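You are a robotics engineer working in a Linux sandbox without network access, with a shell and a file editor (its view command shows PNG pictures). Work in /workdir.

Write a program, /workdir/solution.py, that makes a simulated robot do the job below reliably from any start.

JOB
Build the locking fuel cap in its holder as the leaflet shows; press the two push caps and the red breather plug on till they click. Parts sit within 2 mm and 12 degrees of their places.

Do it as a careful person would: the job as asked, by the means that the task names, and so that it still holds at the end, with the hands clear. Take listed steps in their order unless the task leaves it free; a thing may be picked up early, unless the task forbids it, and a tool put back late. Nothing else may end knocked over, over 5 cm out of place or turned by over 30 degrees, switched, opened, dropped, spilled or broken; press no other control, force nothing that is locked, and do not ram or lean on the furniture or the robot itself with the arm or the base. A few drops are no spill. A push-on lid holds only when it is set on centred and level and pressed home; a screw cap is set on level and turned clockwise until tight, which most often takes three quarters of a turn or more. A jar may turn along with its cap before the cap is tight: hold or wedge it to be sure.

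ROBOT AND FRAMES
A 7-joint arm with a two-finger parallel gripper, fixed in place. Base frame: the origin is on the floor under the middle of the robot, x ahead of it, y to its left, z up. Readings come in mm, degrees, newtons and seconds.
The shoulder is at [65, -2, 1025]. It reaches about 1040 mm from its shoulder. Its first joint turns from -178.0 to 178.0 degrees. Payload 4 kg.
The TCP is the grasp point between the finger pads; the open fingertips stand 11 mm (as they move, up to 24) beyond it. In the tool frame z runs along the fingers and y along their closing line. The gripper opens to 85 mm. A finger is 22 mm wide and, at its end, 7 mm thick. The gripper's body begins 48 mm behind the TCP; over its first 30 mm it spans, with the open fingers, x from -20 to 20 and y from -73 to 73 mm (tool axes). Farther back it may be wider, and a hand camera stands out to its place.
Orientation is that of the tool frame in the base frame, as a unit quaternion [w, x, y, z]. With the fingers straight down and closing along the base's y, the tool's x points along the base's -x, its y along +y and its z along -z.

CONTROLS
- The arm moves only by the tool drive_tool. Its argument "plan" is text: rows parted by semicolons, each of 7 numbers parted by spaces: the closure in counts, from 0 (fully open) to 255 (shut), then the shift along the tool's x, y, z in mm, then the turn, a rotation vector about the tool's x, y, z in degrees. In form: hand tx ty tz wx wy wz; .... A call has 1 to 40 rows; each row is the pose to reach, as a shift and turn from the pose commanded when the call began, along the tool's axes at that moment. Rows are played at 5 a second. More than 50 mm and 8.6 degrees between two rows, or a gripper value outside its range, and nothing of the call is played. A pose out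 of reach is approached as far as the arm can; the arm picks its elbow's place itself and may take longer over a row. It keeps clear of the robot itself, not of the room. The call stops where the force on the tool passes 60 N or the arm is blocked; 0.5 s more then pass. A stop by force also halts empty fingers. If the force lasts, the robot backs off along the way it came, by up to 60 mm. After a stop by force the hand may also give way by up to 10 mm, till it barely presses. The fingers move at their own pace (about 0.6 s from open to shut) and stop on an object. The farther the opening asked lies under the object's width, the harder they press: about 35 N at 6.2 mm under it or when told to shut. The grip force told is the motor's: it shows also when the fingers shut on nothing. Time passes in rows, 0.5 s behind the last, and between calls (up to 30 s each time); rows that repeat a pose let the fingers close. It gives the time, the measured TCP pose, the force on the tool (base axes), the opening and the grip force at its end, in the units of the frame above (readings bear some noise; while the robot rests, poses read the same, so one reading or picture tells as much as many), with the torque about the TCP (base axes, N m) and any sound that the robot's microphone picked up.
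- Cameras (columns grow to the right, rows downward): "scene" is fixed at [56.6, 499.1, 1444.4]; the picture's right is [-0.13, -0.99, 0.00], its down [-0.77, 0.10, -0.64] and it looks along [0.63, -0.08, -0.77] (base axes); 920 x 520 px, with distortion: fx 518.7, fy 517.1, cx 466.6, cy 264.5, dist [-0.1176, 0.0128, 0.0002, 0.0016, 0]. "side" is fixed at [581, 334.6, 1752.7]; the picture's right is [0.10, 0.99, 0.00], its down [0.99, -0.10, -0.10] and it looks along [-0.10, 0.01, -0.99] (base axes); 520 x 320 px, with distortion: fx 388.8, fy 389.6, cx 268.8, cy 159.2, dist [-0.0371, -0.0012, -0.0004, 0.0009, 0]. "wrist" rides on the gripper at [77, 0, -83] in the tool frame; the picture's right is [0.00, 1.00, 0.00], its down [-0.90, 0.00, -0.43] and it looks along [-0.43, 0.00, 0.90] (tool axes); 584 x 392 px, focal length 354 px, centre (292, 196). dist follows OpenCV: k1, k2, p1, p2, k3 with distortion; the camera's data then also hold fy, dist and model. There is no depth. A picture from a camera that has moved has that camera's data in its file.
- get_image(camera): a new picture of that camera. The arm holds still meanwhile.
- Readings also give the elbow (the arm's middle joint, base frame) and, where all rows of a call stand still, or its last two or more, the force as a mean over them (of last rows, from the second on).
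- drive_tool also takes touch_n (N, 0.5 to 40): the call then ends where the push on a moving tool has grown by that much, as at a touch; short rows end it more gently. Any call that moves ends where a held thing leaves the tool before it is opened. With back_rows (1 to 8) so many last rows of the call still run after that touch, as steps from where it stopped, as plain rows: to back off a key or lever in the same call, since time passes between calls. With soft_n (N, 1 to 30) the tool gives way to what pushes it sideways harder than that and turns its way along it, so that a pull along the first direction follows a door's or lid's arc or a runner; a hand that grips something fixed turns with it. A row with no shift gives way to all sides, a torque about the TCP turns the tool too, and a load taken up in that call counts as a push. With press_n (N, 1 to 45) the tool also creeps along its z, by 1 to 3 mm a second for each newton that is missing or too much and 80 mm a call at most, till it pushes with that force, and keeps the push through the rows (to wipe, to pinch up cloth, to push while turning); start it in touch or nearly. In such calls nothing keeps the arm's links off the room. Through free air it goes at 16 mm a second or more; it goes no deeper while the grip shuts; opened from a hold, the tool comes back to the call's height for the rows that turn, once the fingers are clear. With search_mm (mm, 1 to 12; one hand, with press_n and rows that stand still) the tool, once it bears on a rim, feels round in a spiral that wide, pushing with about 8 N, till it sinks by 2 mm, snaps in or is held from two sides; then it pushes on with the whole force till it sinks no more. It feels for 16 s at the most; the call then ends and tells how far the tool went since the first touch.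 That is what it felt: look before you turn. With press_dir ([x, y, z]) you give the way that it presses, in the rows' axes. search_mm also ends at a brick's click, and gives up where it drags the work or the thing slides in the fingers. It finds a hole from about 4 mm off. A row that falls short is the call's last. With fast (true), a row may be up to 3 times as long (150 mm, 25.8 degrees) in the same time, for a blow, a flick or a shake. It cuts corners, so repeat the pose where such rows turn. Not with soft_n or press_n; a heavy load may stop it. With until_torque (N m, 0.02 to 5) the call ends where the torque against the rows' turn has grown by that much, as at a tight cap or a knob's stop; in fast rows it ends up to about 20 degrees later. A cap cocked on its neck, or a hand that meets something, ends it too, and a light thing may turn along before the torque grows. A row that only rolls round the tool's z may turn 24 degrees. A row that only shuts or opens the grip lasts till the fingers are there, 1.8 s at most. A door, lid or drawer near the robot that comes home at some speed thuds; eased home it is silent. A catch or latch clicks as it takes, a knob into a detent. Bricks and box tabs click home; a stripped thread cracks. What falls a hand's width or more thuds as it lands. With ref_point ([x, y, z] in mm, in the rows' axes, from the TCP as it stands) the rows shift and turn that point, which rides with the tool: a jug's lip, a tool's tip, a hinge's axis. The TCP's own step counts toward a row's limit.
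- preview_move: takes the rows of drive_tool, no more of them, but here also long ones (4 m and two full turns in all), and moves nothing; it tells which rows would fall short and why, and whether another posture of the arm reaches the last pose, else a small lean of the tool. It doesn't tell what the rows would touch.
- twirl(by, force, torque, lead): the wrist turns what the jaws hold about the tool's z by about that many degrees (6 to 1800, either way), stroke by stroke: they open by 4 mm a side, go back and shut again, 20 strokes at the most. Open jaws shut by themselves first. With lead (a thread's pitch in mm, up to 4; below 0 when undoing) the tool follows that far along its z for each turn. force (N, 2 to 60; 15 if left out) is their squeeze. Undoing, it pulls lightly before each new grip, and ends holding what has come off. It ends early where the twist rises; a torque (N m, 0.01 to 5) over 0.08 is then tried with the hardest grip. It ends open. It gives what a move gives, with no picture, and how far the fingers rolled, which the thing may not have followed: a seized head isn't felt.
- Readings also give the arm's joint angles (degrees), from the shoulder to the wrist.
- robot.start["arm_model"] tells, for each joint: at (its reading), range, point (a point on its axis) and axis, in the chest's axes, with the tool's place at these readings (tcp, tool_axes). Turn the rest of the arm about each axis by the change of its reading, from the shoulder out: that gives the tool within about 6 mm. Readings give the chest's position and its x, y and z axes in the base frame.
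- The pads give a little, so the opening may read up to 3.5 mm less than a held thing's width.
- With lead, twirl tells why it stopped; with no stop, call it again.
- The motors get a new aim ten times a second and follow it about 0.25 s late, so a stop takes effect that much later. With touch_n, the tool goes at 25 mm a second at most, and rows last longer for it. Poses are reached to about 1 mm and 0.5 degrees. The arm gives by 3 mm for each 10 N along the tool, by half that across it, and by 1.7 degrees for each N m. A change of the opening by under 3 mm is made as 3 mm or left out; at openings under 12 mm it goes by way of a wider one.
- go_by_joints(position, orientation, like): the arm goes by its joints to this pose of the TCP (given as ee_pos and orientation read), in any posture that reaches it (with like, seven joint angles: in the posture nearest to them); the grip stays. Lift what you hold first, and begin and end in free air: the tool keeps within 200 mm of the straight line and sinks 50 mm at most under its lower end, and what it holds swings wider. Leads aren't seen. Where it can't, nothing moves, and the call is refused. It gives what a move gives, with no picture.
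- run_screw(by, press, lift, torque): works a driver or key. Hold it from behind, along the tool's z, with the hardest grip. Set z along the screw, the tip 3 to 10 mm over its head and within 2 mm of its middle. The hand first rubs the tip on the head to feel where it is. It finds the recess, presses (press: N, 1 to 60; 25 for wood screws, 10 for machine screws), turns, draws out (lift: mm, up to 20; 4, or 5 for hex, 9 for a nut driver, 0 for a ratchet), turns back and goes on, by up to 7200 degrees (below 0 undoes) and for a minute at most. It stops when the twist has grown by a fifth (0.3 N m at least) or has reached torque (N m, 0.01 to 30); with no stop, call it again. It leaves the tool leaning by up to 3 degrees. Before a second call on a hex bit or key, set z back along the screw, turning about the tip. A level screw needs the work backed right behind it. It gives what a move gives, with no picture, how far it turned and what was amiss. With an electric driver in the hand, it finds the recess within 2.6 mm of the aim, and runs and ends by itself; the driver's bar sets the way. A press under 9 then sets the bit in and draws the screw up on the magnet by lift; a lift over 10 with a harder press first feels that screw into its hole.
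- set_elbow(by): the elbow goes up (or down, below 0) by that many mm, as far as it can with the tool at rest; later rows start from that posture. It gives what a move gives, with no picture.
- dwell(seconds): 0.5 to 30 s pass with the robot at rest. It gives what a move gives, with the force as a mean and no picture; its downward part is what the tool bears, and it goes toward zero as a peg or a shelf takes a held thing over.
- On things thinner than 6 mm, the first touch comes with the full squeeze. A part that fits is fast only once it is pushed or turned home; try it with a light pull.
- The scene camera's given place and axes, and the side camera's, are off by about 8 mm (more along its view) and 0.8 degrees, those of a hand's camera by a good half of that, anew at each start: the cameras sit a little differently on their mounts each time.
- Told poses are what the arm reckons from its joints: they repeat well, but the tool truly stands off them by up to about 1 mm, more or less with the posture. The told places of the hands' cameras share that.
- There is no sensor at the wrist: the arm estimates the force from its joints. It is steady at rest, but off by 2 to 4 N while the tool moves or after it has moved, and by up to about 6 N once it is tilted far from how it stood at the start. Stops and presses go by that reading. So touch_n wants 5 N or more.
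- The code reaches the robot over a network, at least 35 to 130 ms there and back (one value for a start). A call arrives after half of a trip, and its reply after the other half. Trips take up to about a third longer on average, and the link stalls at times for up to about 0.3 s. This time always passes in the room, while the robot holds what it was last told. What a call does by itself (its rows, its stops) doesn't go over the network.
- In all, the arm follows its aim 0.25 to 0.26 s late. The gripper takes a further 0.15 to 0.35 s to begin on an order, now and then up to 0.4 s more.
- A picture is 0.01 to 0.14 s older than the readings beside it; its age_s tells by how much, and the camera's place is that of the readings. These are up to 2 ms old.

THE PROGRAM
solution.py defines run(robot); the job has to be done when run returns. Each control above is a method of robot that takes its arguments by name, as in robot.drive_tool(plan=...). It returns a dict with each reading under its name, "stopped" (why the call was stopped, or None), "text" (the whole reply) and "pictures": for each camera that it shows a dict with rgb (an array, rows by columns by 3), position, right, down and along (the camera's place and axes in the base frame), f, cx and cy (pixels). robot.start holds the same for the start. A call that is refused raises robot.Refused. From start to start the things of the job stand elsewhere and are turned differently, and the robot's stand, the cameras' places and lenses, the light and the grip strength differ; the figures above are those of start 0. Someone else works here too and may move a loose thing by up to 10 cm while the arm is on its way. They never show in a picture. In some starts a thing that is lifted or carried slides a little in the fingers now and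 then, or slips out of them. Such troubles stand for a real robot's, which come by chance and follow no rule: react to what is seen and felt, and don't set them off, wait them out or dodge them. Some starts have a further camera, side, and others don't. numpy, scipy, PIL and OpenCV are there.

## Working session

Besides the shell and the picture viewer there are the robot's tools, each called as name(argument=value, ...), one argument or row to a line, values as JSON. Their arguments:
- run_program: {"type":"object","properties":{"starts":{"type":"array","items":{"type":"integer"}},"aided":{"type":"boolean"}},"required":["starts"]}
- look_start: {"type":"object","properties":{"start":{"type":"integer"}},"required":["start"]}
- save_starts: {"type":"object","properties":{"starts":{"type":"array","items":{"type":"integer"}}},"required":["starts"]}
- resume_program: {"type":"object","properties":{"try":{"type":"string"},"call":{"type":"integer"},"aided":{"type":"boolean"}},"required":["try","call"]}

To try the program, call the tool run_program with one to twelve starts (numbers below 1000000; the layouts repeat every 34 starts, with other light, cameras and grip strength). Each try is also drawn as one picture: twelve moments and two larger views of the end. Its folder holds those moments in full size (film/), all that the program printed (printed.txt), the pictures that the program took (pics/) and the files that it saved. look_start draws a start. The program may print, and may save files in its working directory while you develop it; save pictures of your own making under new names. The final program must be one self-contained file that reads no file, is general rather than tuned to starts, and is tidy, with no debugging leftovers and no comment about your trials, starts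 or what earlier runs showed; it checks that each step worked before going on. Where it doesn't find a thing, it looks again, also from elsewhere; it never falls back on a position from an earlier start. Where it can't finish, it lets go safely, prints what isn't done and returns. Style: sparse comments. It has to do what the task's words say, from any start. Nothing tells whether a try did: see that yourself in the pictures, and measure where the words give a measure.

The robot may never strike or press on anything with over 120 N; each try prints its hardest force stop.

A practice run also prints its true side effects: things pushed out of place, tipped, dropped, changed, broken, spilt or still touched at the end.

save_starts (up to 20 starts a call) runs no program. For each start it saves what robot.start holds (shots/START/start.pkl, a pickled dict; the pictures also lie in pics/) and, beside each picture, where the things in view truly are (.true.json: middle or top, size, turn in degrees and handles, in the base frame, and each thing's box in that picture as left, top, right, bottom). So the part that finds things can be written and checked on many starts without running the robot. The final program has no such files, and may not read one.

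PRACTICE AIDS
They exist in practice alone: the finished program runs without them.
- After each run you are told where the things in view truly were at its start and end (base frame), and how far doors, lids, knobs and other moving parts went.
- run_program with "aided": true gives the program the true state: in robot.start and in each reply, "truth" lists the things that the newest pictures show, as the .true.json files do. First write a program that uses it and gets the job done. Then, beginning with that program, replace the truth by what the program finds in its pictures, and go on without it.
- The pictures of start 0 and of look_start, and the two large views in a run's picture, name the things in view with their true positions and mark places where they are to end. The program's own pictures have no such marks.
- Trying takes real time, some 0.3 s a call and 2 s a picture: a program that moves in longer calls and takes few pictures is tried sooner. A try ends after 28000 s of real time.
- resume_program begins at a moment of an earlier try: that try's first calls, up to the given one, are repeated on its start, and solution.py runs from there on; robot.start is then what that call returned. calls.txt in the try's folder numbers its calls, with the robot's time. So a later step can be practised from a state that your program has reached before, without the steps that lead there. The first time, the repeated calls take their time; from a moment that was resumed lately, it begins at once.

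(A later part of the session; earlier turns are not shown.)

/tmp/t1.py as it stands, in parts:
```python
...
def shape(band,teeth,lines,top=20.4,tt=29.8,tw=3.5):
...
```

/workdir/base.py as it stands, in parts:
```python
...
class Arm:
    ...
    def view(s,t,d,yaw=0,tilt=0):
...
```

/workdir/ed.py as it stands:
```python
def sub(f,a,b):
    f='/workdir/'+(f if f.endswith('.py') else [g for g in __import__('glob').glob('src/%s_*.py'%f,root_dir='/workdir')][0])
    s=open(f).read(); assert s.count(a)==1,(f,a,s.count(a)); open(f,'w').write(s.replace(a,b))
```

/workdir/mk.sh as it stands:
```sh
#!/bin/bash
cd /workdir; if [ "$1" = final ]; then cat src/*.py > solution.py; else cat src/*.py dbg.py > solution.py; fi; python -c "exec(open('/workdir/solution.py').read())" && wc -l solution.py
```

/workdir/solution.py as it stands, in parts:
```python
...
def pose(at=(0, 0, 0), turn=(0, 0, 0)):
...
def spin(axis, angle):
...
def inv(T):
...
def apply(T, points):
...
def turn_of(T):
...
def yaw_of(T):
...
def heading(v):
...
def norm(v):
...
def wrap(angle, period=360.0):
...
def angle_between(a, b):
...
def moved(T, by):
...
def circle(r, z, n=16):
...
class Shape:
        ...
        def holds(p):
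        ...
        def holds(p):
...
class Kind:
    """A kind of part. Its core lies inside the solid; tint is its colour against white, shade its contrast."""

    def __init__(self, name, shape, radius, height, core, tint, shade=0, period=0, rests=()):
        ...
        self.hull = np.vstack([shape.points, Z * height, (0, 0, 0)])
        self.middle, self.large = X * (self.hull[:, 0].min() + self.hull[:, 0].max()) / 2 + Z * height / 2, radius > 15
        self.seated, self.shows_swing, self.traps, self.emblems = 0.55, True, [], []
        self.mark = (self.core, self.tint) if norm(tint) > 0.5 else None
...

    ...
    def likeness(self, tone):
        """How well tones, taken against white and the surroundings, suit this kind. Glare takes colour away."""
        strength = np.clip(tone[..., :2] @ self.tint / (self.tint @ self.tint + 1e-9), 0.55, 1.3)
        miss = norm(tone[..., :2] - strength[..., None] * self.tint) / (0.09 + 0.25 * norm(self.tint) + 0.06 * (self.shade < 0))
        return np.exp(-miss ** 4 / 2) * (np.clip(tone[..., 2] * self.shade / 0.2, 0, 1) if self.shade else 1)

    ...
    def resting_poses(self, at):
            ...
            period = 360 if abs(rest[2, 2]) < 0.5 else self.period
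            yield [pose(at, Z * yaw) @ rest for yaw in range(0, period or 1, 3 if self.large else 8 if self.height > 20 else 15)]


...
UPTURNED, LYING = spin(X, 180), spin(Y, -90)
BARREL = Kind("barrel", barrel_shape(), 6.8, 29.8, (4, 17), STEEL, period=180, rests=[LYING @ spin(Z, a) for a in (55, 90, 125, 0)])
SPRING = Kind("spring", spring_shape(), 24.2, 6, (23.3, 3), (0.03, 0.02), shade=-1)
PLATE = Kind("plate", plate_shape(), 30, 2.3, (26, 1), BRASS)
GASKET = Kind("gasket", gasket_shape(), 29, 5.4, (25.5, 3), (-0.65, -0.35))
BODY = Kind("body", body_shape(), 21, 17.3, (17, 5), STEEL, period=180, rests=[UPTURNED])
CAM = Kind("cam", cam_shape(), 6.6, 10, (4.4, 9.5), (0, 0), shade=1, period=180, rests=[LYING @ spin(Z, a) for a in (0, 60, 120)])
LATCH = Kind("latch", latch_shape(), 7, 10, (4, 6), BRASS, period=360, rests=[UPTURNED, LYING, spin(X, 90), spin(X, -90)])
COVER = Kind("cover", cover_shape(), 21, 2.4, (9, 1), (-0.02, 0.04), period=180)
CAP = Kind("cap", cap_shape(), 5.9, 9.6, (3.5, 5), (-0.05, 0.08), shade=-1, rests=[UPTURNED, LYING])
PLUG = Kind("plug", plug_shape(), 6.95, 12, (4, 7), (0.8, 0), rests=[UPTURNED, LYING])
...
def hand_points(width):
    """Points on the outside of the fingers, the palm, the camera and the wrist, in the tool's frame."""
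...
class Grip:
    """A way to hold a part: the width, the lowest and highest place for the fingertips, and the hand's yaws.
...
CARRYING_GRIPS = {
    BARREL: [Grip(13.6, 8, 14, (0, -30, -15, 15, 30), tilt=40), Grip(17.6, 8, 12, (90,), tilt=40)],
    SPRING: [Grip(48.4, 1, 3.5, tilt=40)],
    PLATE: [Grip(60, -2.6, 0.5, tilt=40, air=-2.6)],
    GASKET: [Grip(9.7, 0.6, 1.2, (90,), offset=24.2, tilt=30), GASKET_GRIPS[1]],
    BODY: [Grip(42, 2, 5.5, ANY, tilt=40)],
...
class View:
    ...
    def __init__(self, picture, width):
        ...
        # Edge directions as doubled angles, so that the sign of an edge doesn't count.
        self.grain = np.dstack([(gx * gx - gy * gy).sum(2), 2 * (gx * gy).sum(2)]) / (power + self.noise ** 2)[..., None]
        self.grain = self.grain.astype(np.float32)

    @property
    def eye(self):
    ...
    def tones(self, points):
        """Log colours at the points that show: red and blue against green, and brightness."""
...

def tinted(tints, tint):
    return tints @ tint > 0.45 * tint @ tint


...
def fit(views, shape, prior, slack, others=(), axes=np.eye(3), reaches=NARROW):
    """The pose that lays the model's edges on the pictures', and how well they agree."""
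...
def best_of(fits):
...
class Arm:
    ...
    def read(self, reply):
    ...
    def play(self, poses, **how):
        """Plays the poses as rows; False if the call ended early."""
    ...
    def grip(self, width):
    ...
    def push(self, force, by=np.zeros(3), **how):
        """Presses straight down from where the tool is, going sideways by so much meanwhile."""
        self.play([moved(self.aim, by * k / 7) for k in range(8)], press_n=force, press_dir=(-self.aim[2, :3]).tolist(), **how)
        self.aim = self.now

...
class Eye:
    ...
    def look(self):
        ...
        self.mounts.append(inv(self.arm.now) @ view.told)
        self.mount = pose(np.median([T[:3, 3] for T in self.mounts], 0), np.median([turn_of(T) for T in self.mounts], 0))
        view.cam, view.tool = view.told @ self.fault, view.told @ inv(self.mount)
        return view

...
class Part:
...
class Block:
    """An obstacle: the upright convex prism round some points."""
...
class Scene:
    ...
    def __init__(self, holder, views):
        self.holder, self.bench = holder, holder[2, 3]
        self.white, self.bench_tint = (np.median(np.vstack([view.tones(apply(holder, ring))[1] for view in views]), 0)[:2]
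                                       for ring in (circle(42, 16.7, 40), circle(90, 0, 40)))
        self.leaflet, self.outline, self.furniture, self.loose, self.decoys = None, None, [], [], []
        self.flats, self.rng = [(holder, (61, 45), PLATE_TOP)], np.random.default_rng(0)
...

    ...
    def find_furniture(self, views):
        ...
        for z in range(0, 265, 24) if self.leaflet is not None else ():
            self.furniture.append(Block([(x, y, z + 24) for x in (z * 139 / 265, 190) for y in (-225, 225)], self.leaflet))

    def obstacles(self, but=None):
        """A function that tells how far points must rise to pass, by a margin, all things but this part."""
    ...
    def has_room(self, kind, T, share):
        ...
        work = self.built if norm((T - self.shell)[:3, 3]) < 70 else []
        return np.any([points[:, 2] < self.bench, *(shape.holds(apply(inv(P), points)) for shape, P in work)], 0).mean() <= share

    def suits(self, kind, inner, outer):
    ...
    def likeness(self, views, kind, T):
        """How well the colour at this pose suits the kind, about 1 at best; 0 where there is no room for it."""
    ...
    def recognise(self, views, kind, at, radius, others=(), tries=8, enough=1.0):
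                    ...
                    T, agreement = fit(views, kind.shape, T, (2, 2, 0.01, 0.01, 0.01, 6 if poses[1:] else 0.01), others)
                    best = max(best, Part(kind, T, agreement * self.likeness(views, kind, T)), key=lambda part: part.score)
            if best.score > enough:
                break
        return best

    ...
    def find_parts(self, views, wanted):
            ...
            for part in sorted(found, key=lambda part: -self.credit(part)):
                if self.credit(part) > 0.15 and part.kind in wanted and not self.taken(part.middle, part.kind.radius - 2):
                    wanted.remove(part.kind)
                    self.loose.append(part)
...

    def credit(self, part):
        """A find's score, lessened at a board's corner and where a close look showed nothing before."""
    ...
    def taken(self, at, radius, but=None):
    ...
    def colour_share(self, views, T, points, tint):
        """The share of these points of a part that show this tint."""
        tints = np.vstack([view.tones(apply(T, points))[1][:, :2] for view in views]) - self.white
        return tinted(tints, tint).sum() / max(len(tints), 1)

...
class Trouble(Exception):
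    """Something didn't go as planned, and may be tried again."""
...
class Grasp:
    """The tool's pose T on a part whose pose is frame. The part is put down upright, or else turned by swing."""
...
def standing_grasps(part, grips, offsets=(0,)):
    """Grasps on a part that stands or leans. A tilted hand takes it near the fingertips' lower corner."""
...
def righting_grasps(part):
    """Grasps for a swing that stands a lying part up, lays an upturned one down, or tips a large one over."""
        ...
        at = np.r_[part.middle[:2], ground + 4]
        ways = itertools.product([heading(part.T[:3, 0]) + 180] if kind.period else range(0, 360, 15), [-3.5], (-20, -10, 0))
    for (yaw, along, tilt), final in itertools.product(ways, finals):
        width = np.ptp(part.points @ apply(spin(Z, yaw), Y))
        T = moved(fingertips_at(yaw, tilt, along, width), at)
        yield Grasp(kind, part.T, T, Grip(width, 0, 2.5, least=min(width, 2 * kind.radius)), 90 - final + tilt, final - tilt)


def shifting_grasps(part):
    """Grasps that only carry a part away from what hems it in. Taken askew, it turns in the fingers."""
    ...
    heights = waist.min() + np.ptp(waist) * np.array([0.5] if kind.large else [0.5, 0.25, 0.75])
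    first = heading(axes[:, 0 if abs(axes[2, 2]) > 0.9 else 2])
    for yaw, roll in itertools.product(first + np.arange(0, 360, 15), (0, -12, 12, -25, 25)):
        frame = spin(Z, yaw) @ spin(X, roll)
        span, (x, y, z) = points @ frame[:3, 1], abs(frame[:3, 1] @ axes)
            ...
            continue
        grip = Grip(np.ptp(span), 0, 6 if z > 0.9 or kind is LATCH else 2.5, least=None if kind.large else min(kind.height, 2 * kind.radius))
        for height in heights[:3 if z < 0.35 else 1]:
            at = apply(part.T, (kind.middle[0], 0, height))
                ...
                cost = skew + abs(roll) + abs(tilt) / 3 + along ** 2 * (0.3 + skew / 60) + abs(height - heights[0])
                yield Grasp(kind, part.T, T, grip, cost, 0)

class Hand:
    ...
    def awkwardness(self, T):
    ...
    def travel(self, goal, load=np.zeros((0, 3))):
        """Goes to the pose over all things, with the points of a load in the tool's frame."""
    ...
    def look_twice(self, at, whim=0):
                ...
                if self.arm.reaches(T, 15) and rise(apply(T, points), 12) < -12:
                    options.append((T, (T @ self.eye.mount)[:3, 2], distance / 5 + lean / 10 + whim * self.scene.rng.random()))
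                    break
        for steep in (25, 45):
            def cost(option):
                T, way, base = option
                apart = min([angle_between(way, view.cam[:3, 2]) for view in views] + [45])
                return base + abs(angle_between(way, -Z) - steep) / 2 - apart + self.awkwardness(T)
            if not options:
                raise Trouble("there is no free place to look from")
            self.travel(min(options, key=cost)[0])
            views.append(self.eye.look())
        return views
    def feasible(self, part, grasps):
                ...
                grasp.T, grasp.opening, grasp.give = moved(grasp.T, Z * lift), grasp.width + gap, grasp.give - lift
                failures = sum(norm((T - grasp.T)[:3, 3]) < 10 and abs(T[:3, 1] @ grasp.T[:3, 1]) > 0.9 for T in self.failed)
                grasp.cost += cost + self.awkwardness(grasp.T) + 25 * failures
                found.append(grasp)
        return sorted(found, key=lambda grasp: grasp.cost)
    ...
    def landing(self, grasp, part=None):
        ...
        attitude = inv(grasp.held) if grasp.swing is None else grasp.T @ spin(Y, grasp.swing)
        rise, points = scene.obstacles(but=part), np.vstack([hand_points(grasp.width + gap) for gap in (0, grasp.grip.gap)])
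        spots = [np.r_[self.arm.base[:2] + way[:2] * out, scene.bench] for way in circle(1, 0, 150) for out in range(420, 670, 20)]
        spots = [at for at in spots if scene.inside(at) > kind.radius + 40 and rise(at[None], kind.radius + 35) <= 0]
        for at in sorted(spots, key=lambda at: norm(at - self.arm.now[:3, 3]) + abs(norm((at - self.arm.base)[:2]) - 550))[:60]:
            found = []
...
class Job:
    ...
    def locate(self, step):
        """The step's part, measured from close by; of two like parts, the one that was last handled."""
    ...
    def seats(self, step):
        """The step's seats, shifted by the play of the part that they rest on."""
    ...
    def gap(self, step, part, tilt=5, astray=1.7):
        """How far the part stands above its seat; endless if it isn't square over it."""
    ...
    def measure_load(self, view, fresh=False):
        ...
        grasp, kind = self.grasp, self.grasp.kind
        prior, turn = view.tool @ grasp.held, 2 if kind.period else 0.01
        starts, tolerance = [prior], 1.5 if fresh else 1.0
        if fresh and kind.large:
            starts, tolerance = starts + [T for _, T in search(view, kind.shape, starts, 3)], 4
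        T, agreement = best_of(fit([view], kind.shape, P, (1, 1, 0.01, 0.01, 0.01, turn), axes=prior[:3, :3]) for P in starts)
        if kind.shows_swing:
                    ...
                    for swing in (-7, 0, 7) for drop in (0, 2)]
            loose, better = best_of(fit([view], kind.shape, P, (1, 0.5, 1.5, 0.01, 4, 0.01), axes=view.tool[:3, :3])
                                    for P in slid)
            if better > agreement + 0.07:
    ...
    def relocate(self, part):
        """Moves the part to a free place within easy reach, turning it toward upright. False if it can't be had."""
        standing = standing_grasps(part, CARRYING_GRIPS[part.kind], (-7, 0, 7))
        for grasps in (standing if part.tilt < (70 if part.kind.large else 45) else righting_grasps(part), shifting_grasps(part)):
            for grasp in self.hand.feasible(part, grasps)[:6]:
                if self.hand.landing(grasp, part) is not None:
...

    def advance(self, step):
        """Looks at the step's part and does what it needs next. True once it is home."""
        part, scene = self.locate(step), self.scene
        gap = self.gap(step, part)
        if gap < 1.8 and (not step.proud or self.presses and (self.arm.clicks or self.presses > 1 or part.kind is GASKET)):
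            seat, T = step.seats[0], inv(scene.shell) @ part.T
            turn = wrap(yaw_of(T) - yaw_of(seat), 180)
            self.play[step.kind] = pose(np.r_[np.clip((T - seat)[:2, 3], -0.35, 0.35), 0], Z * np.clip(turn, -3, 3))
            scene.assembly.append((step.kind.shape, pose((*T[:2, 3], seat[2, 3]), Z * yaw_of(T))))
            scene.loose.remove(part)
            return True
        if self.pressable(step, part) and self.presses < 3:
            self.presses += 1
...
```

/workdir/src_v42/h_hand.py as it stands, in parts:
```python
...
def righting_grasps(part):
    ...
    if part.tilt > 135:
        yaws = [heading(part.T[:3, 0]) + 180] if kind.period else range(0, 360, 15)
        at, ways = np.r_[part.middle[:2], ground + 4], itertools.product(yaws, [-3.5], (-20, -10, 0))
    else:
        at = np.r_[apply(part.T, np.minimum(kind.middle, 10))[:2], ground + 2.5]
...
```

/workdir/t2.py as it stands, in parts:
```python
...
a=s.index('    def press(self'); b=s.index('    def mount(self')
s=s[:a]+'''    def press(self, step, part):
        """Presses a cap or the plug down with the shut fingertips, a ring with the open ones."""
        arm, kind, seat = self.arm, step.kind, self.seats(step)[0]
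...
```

```bash
cd /workdir && python - <<'E'
from ed import sub
sub('c','''        miss = norm(tone[..., :2] - strength[..., None] * self.tint) / (0.09 + 0.25 * norm(self.tint) + 0.06 * (self.shade < 0))
''','''        leeway = 0.09 + 0.25 * norm(self.tint) + 0.06 * (self.shade < 0)
        miss = norm(tone[..., :2] - strength[..., None] * self.tint) / leeway
''')
sub('c','''            yield [pose(at, Z * yaw) @ rest for yaw in range(0, period or 1, 3 if self.large else 8 if self.height > 20 else 15)]
''','''            step = 3 if self.large else 8 if self.height > 20 else 15
            yield [pose(at, Z * yaw) @ rest for yaw in range(0, period or 1, step)]
''')
sub('c','''STEEL, period=180, rests=[LYING @ spin(Z, a) for a in (55, 90, 125, 0)])''','''STEEL, period=180,
              rests=[LYING @ spin(Z, a) for a in (55, 90, 125, 0)])''')
sub('c','''shade=1, period=180, rests=[LYING''','''shade=1, period=180,
           rests=[LYING''')
sub('c','''BRASS, period=360, rests=[UPTURNED''','''BRASS, period=360,
             rests=[UPTURNED''')
sub('c','''    """A kind of part. Its core lies inside the solid; tint is its colour against white, shade its contrast."""
''','''    """A kind of part, which looks the same again after a turn by period (0 if it is round).

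    Its core lies inside the solid; tint is its colour against white, shade its contrast. Rests are the ways it can
    lie when it isn't upright, and seated is how well it must show in its seat.
    """
''')
sub('c','''        self.middle, self.large = X * (self.hull[:, 0].min() + self.hull[:, 0].max()) / 2 + Z * height / 2, radius > 15
''','''        self.middle = X * (self.hull[:, 0].min() + self.hull[:, 0].max()) / 2 + Z * height / 2
        self.large = radius > 15
''')
sub('d','''        self.grain = np.dstack([(gx * gx - gy * gy).sum(2), 2 * (gx * gy).sum(2)]) / (power + self.noise ** 2)[..., None]
        self.grain = self.grain.astype(np.float32)
''','''        grain = np.dstack([(gx * gx - gy * gy).sum(2), 2 * (gx * gy).sum(2)])
        self.grain = (grain / (power + self.noise ** 2)[..., None]).astype(np.float32)
''')
sub('e','''        self.play([moved(self.aim, by * k / 7) for k in range(8)], press_n=force, press_dir=(-self.aim[2, :3]).tolist(), **how)
''','''        rows = [moved(self.aim, by * k / 7) for k in range(8)]
        self.play(rows, press_n=force, press_dir=(-self.aim[2, :3]).tolist(), **how)
''')
sub('f','''        self.mount = pose(np.median([T[:3, 3] for T in self.mounts], 0), np.median([turn_of(T) for T in self.mounts], 0))
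''','''        self.mount = pose(*np.median([(T[:3, 3], turn_of(T)) for T in self.mounts], 0))
''')
sub('g','''        self.white, self.bench_tint = (np.median(np.vstack([view.tones(apply(holder, ring))[1] for view in views]), 0)[:2]
                                       for ring in (circle(42, 16.7, 40), circle(90, 0, 40)))
''','''        self.white = np.median(tints_at(views, apply(holder, circle(42, 16.7, 40))), 0)
        self.bench_tint = np.median(tints_at(views, apply(holder, circle(90, 0, 40))), 0)
''')
sub('g','''        tints = np.vstack([view.tones(apply(T, points))[1][:, :2] for view in views]) - self.white
''','''        tints = tints_at(views, apply(T, points)) - self.white
''')
sub('d','''def tinted(tints, tint):
''','''def tints_at(views, points):
    return np.vstack([view.tones(points)[1][:, :2] for view in views])


def tinted(tints, tint):
''')
sub('g','''            self.furniture.append(Block([(x, y, z + 24) for x in (z * 139 / 265, 190) for y in (-225, 225)], self.leaflet))
''','''            tier = [(x, y, z + 24) for x in (z * 139 / 265, 190) for y in (-225, 225)]
            self.furniture.append(Block(tier, self.leaflet))
''')
sub('g','''        return np.any([points[:, 2] < self.bench, *(shape.holds(apply(inv(P), points)) for shape, P in work)], 0).mean() <= share
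''','''        sunk = [points[:, 2] < self.bench] + [shape.holds(apply(inv(P), points)) for shape, P in work]
        return np.any(sunk, 0).mean() <= share
''')
sub('g','''                    best = max(best, Part(kind, T, agreement * self.likeness(views, kind, T)), key=lambda part: part.score)
''','''                    found = Part(kind, T, agreement * self.likeness(views, kind, T))
                    best = max(best, found, key=lambda part: part.score)
''')
sub('g','''                if self.credit(part) > 0.15 and part.kind in wanted and not self.taken(part.middle, part.kind.radius - 2):
''','''                free = not self.taken(part.middle, part.kind.radius - 2)
                if free and part.kind in wanted and self.credit(part) > 0.15:
''')
sub('h','''        ways = itertools.product([heading(part.T[:3, 0]) + 180] if kind.period else range(0, 360, 15), [-3.5], (-20, -10, 0))
''','''        yaws = [heading(part.T[:3, 0]) + 180] if kind.period else range(0, 360, 15)
        ways = itertools.product(yaws, [-3.5], (-20, -10, 0))
''')
sub('h','''        yield Grasp(kind, part.T, T, Grip(width, 0, 2.5, least=min(width, 2 * kind.radius)), 90 - final + tilt, final - tilt)
''','''        grip = Grip(width, 0, 2.5, least=min(width, 2 * kind.radius))
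        yield Grasp(kind, part.T, T, grip, 90 - final + tilt, swing=final - tilt)
''')
sub('h','''        grip = Grip(np.ptp(span), 0, 6 if z > 0.9 or kind is LATCH else 2.5, least=None if kind.large else min(kind.height, 2 * kind.radius))
''','''        grip = Grip(np.ptp(span), 0, 6 if z > 0.9 or kind is LATCH else 2.5, least=least)
''')
sub('h','''    first = heading(axes[:, 0 if abs(axes[2, 2]) > 0.9 else 2])
''','''    first = heading(axes[:, 0 if abs(axes[2, 2]) > 0.9 else 2])
    least = None if kind.large else min(kind.height, 2 * kind.radius)
''')
sub('h','''yield Grasp(kind, part.T, T, grip, cost, 0)''','''yield Grasp(kind, part.T, T, grip, cost, swing=0)''')
sub('h','''                    options.append((T, (T @ self.eye.mount)[:3, 2], distance / 5 + lean / 10 + whim * self.scene.rng.random()))
                    break
        for steep in (25, 45):
            def cost(option):
                T, way, base = option
                apart = min([angle_between(way, view.cam[:3, 2]) for view in views] + [45])
                return base + abs(angle_between(way, -Z) - steep) / 2 - apart + self.awkwardness(T)
            if not options:
                raise Trouble("there is no free place to look from")
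            self.travel(min(options, key=cost)[0])
''','''                    options.append((T, distance / 5 + lean / 10 + whim * self.scene.rng.random()))
                    break
        if not options:
            raise Trouble("there is no free place to look from")

        def cost(T, base, steep):
            way = (T @ self.eye.mount)[:3, 2]
            apart = min([angle_between(way, view.cam[:3, 2]) for view in views] + [45])
            return base + abs(angle_between(way, -Z) - steep) / 2 - apart + self.awkwardness(T)

        for steep in (25, 45):
            self.travel(min(options, key=lambda option: cost(*option, steep))[0])
''')
sub('h','''                failures = sum(norm((T - grasp.T)[:3, 3]) < 10 and abs(T[:3, 1] @ grasp.T[:3, 1]) > 0.9 for T in self.failed)
''','''                failures = sum(norm((T - grasp.T)[:3, 3]) < 10 and abs(T[:3, 1] @ grasp.T[:3, 1]) > 0.9
                               for T in self.failed)
''')
sub('h','''        rise, points = scene.obstacles(but=part), np.vstack([hand_points(grasp.width + gap) for gap in (0, grasp.grip.gap)])
        spots = [np.r_[self.arm.base[:2] + way[:2] * out, scene.bench] for way in circle(1, 0, 150) for out in range(420, 670, 20)]
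''','''        rise, foot = scene.obstacles(but=part), np.r_[self.arm.base[:2], scene.bench]
        points = np.vstack([hand_points(grasp.width + gap) for gap in (0, grasp.grip.gap)])
        spots = [foot + way * out for way in circle(1, 0, 150) for out in range(420, 670, 20)]
''')
sub('h','''abs(norm((at - self.arm.base)[:2]) - 550))[:60]:''','''abs(norm(at - foot) - 550))[:60]:''')
sub('i','''            loose, better = best_of(fit([view], kind.shape, P, (1, 0.5, 1.5, 0.01, 4, 0.01), axes=view.tool[:3, :3])
''','''            loose, better = best_of(fit([view], kind.shape, P, (1, 0.5, 1.5, 0.01, 4, 0.01), axes=view.tool[:3, :3])
''') if 0 else None
sub('i','''        prior, turn = view.tool @ grasp.held, 2 if kind.period else 0.01
''','''        prior, slack = view.tool @ grasp.held, (1, 1, 0.01, 0.01, 0.01, 2 if kind.period else 0.01)
''')
sub('i','''P, (1, 1, 0.01, 0.01, 0.01, turn), axes=prior''','''P, slack, axes=prior''')
sub('i','''        standing = standing_grasps(part, CARRYING_GRIPS[part.kind], (-7, 0, 7))
        for grasps in (standing if part.tilt < (70 if part.kind.large else 45) else righting_grasps(part), shifting_grasps(part)):
''','''        stands = part.tilt < (70 if part.kind.large else 45)
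        direct = standing_grasps(part, CARRYING_GRIPS[part.kind], (-7, 0, 7)) if stands else righting_grasps(part)
        for grasps in (direct, shifting_grasps(part)):
''')
sub('i','''        gap = self.gap(step, part)
        if gap < 1.8 and (not step.proud or self.presses and (self.arm.clicks or self.presses > 1 or part.kind is GASKET)):
''','''        pressed = self.presses and (self.arm.clicks or self.presses > 1 or part.kind is GASKET)
        if self.gap(step, part) < 1.8 and (pressed or not step.proud):
''')
E
./mk.sh final && awk 'length>120 {print FILENAME":"FNR": "length}' src/*.py
python - <<'E'
import ast,re
s=open('/workdir/solution.py').read(); t=ast.parse(s)
names=[n.name for n in ast.walk(t) if isinstance(n,(ast.FunctionDef,ast.ClassDef))]+[n.id for n in ast.walk(t) if isinstance(n,ast.Name) and isinstance(n.ctx,ast.Store)]+[n.attr for n in ast.walk(t) if isinstance(n,ast.Attribute) and isinstance(n.ctx,ast.Store)]
print('once:',[n for n in set(names) if len(re.findall(r'\b%s\b'%n,s))==1])
for f in ast.walk(t):
    if isinstance(f,ast.FunctionDef):
        st={n.id for n in ast.walk(f) if isinstance(n,ast.Name) and isinstance(n.ctx,ast.Store)}|{a.arg for a in f.args.args}
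        ld={n.id for n in ast.walk(f) if isinstance(n,ast.Name) and isinstance(n.ctx,ast.Load)}
        if st-ld-{'_','self'}: print(f.name,st-ld-{'_','self'})
print([m.start() for m in re.finditer(r'\n\n\n\n',s)],[m.group(0) for m in re.finditer(r'[^\n]\n{1,2}(?:def|class) \w+',s)], repr(s[-30:]))
E
```

```text
1828 solution.py
once: []
[] [')\ndef hand_points'] 'todo)))\n        job.give_up()\n'
```

```bash
cd /workdir && python - <<'E'
from ed import sub
sub('i','''        part, scene = self.locate(step), self.scene
        pressed = self.presses and (self.arm.clicks or self.presses > 1 or part.kind is GASKET)
        if self.gap(step, part) < 1.8 and (pressed or not step.proud):
            seat, T = step.seats[0], inv(scene.shell) @ part.T
            turn = wrap(yaw_of(T) - yaw_of(seat), 180)
            self.play[step.kind] = pose(np.r_[np.clip((T - seat)[:2, 3], -0.35, 0.35), 0], Z * np.clip(turn, -3, 3))
            scene.assembly.append((step.kind.shape, pose((*T[:2, 3], seat[2, 3]), Z * yaw_of(T))))
            scene.loose.remove(part)
            return True
''','''        part = self.locate(step)
        silent = part.kind in (CAP, PLUG) and not self.arm.clicks
        if self.gap(step, part) < 1.8 and (not step.proud or self.presses >= (2 if silent else 1)):
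            if silent:
                print("The %s is in its place and was pressed hard, but no click was heard." % part.kind.name)
            self.accept(step, part)
            return True
''')
sub('i','''    def advance(self, step):
''','''    def accept(self, step, part):
        """Counts the part to the assembly, and notes how it sits within its play."""
        seat, T = step.seats[0], inv(self.scene.shell) @ part.T
        turn = wrap(yaw_of(T) - yaw_of(seat), 180)
        self.play[step.kind] = pose(np.r_[np.clip((T - seat)[:2, 3], -0.35, 0.35), 0], Z * np.clip(turn, -3, 3))
        self.scene.assembly.append((step.kind.shape, pose((*T[:2, 3], seat[2, 3]), Z * yaw_of(T))))
        self.scene.loose.remove(part)

    def advance(self, step):
''')
E
./mk.sh final && cp -r src src_v54 && grep -nE "open\(|pickle|truth|import " solution.py
```

```text
1834 solution.py
6:import copy
7:import functools
8:import itertools
10:import cv2
11:import numpy as np
12:from scipy.optimize import least_squares
13:from scipy.spatial.distance import cdist
14:from scipy.spatial.transform import Rotation
```

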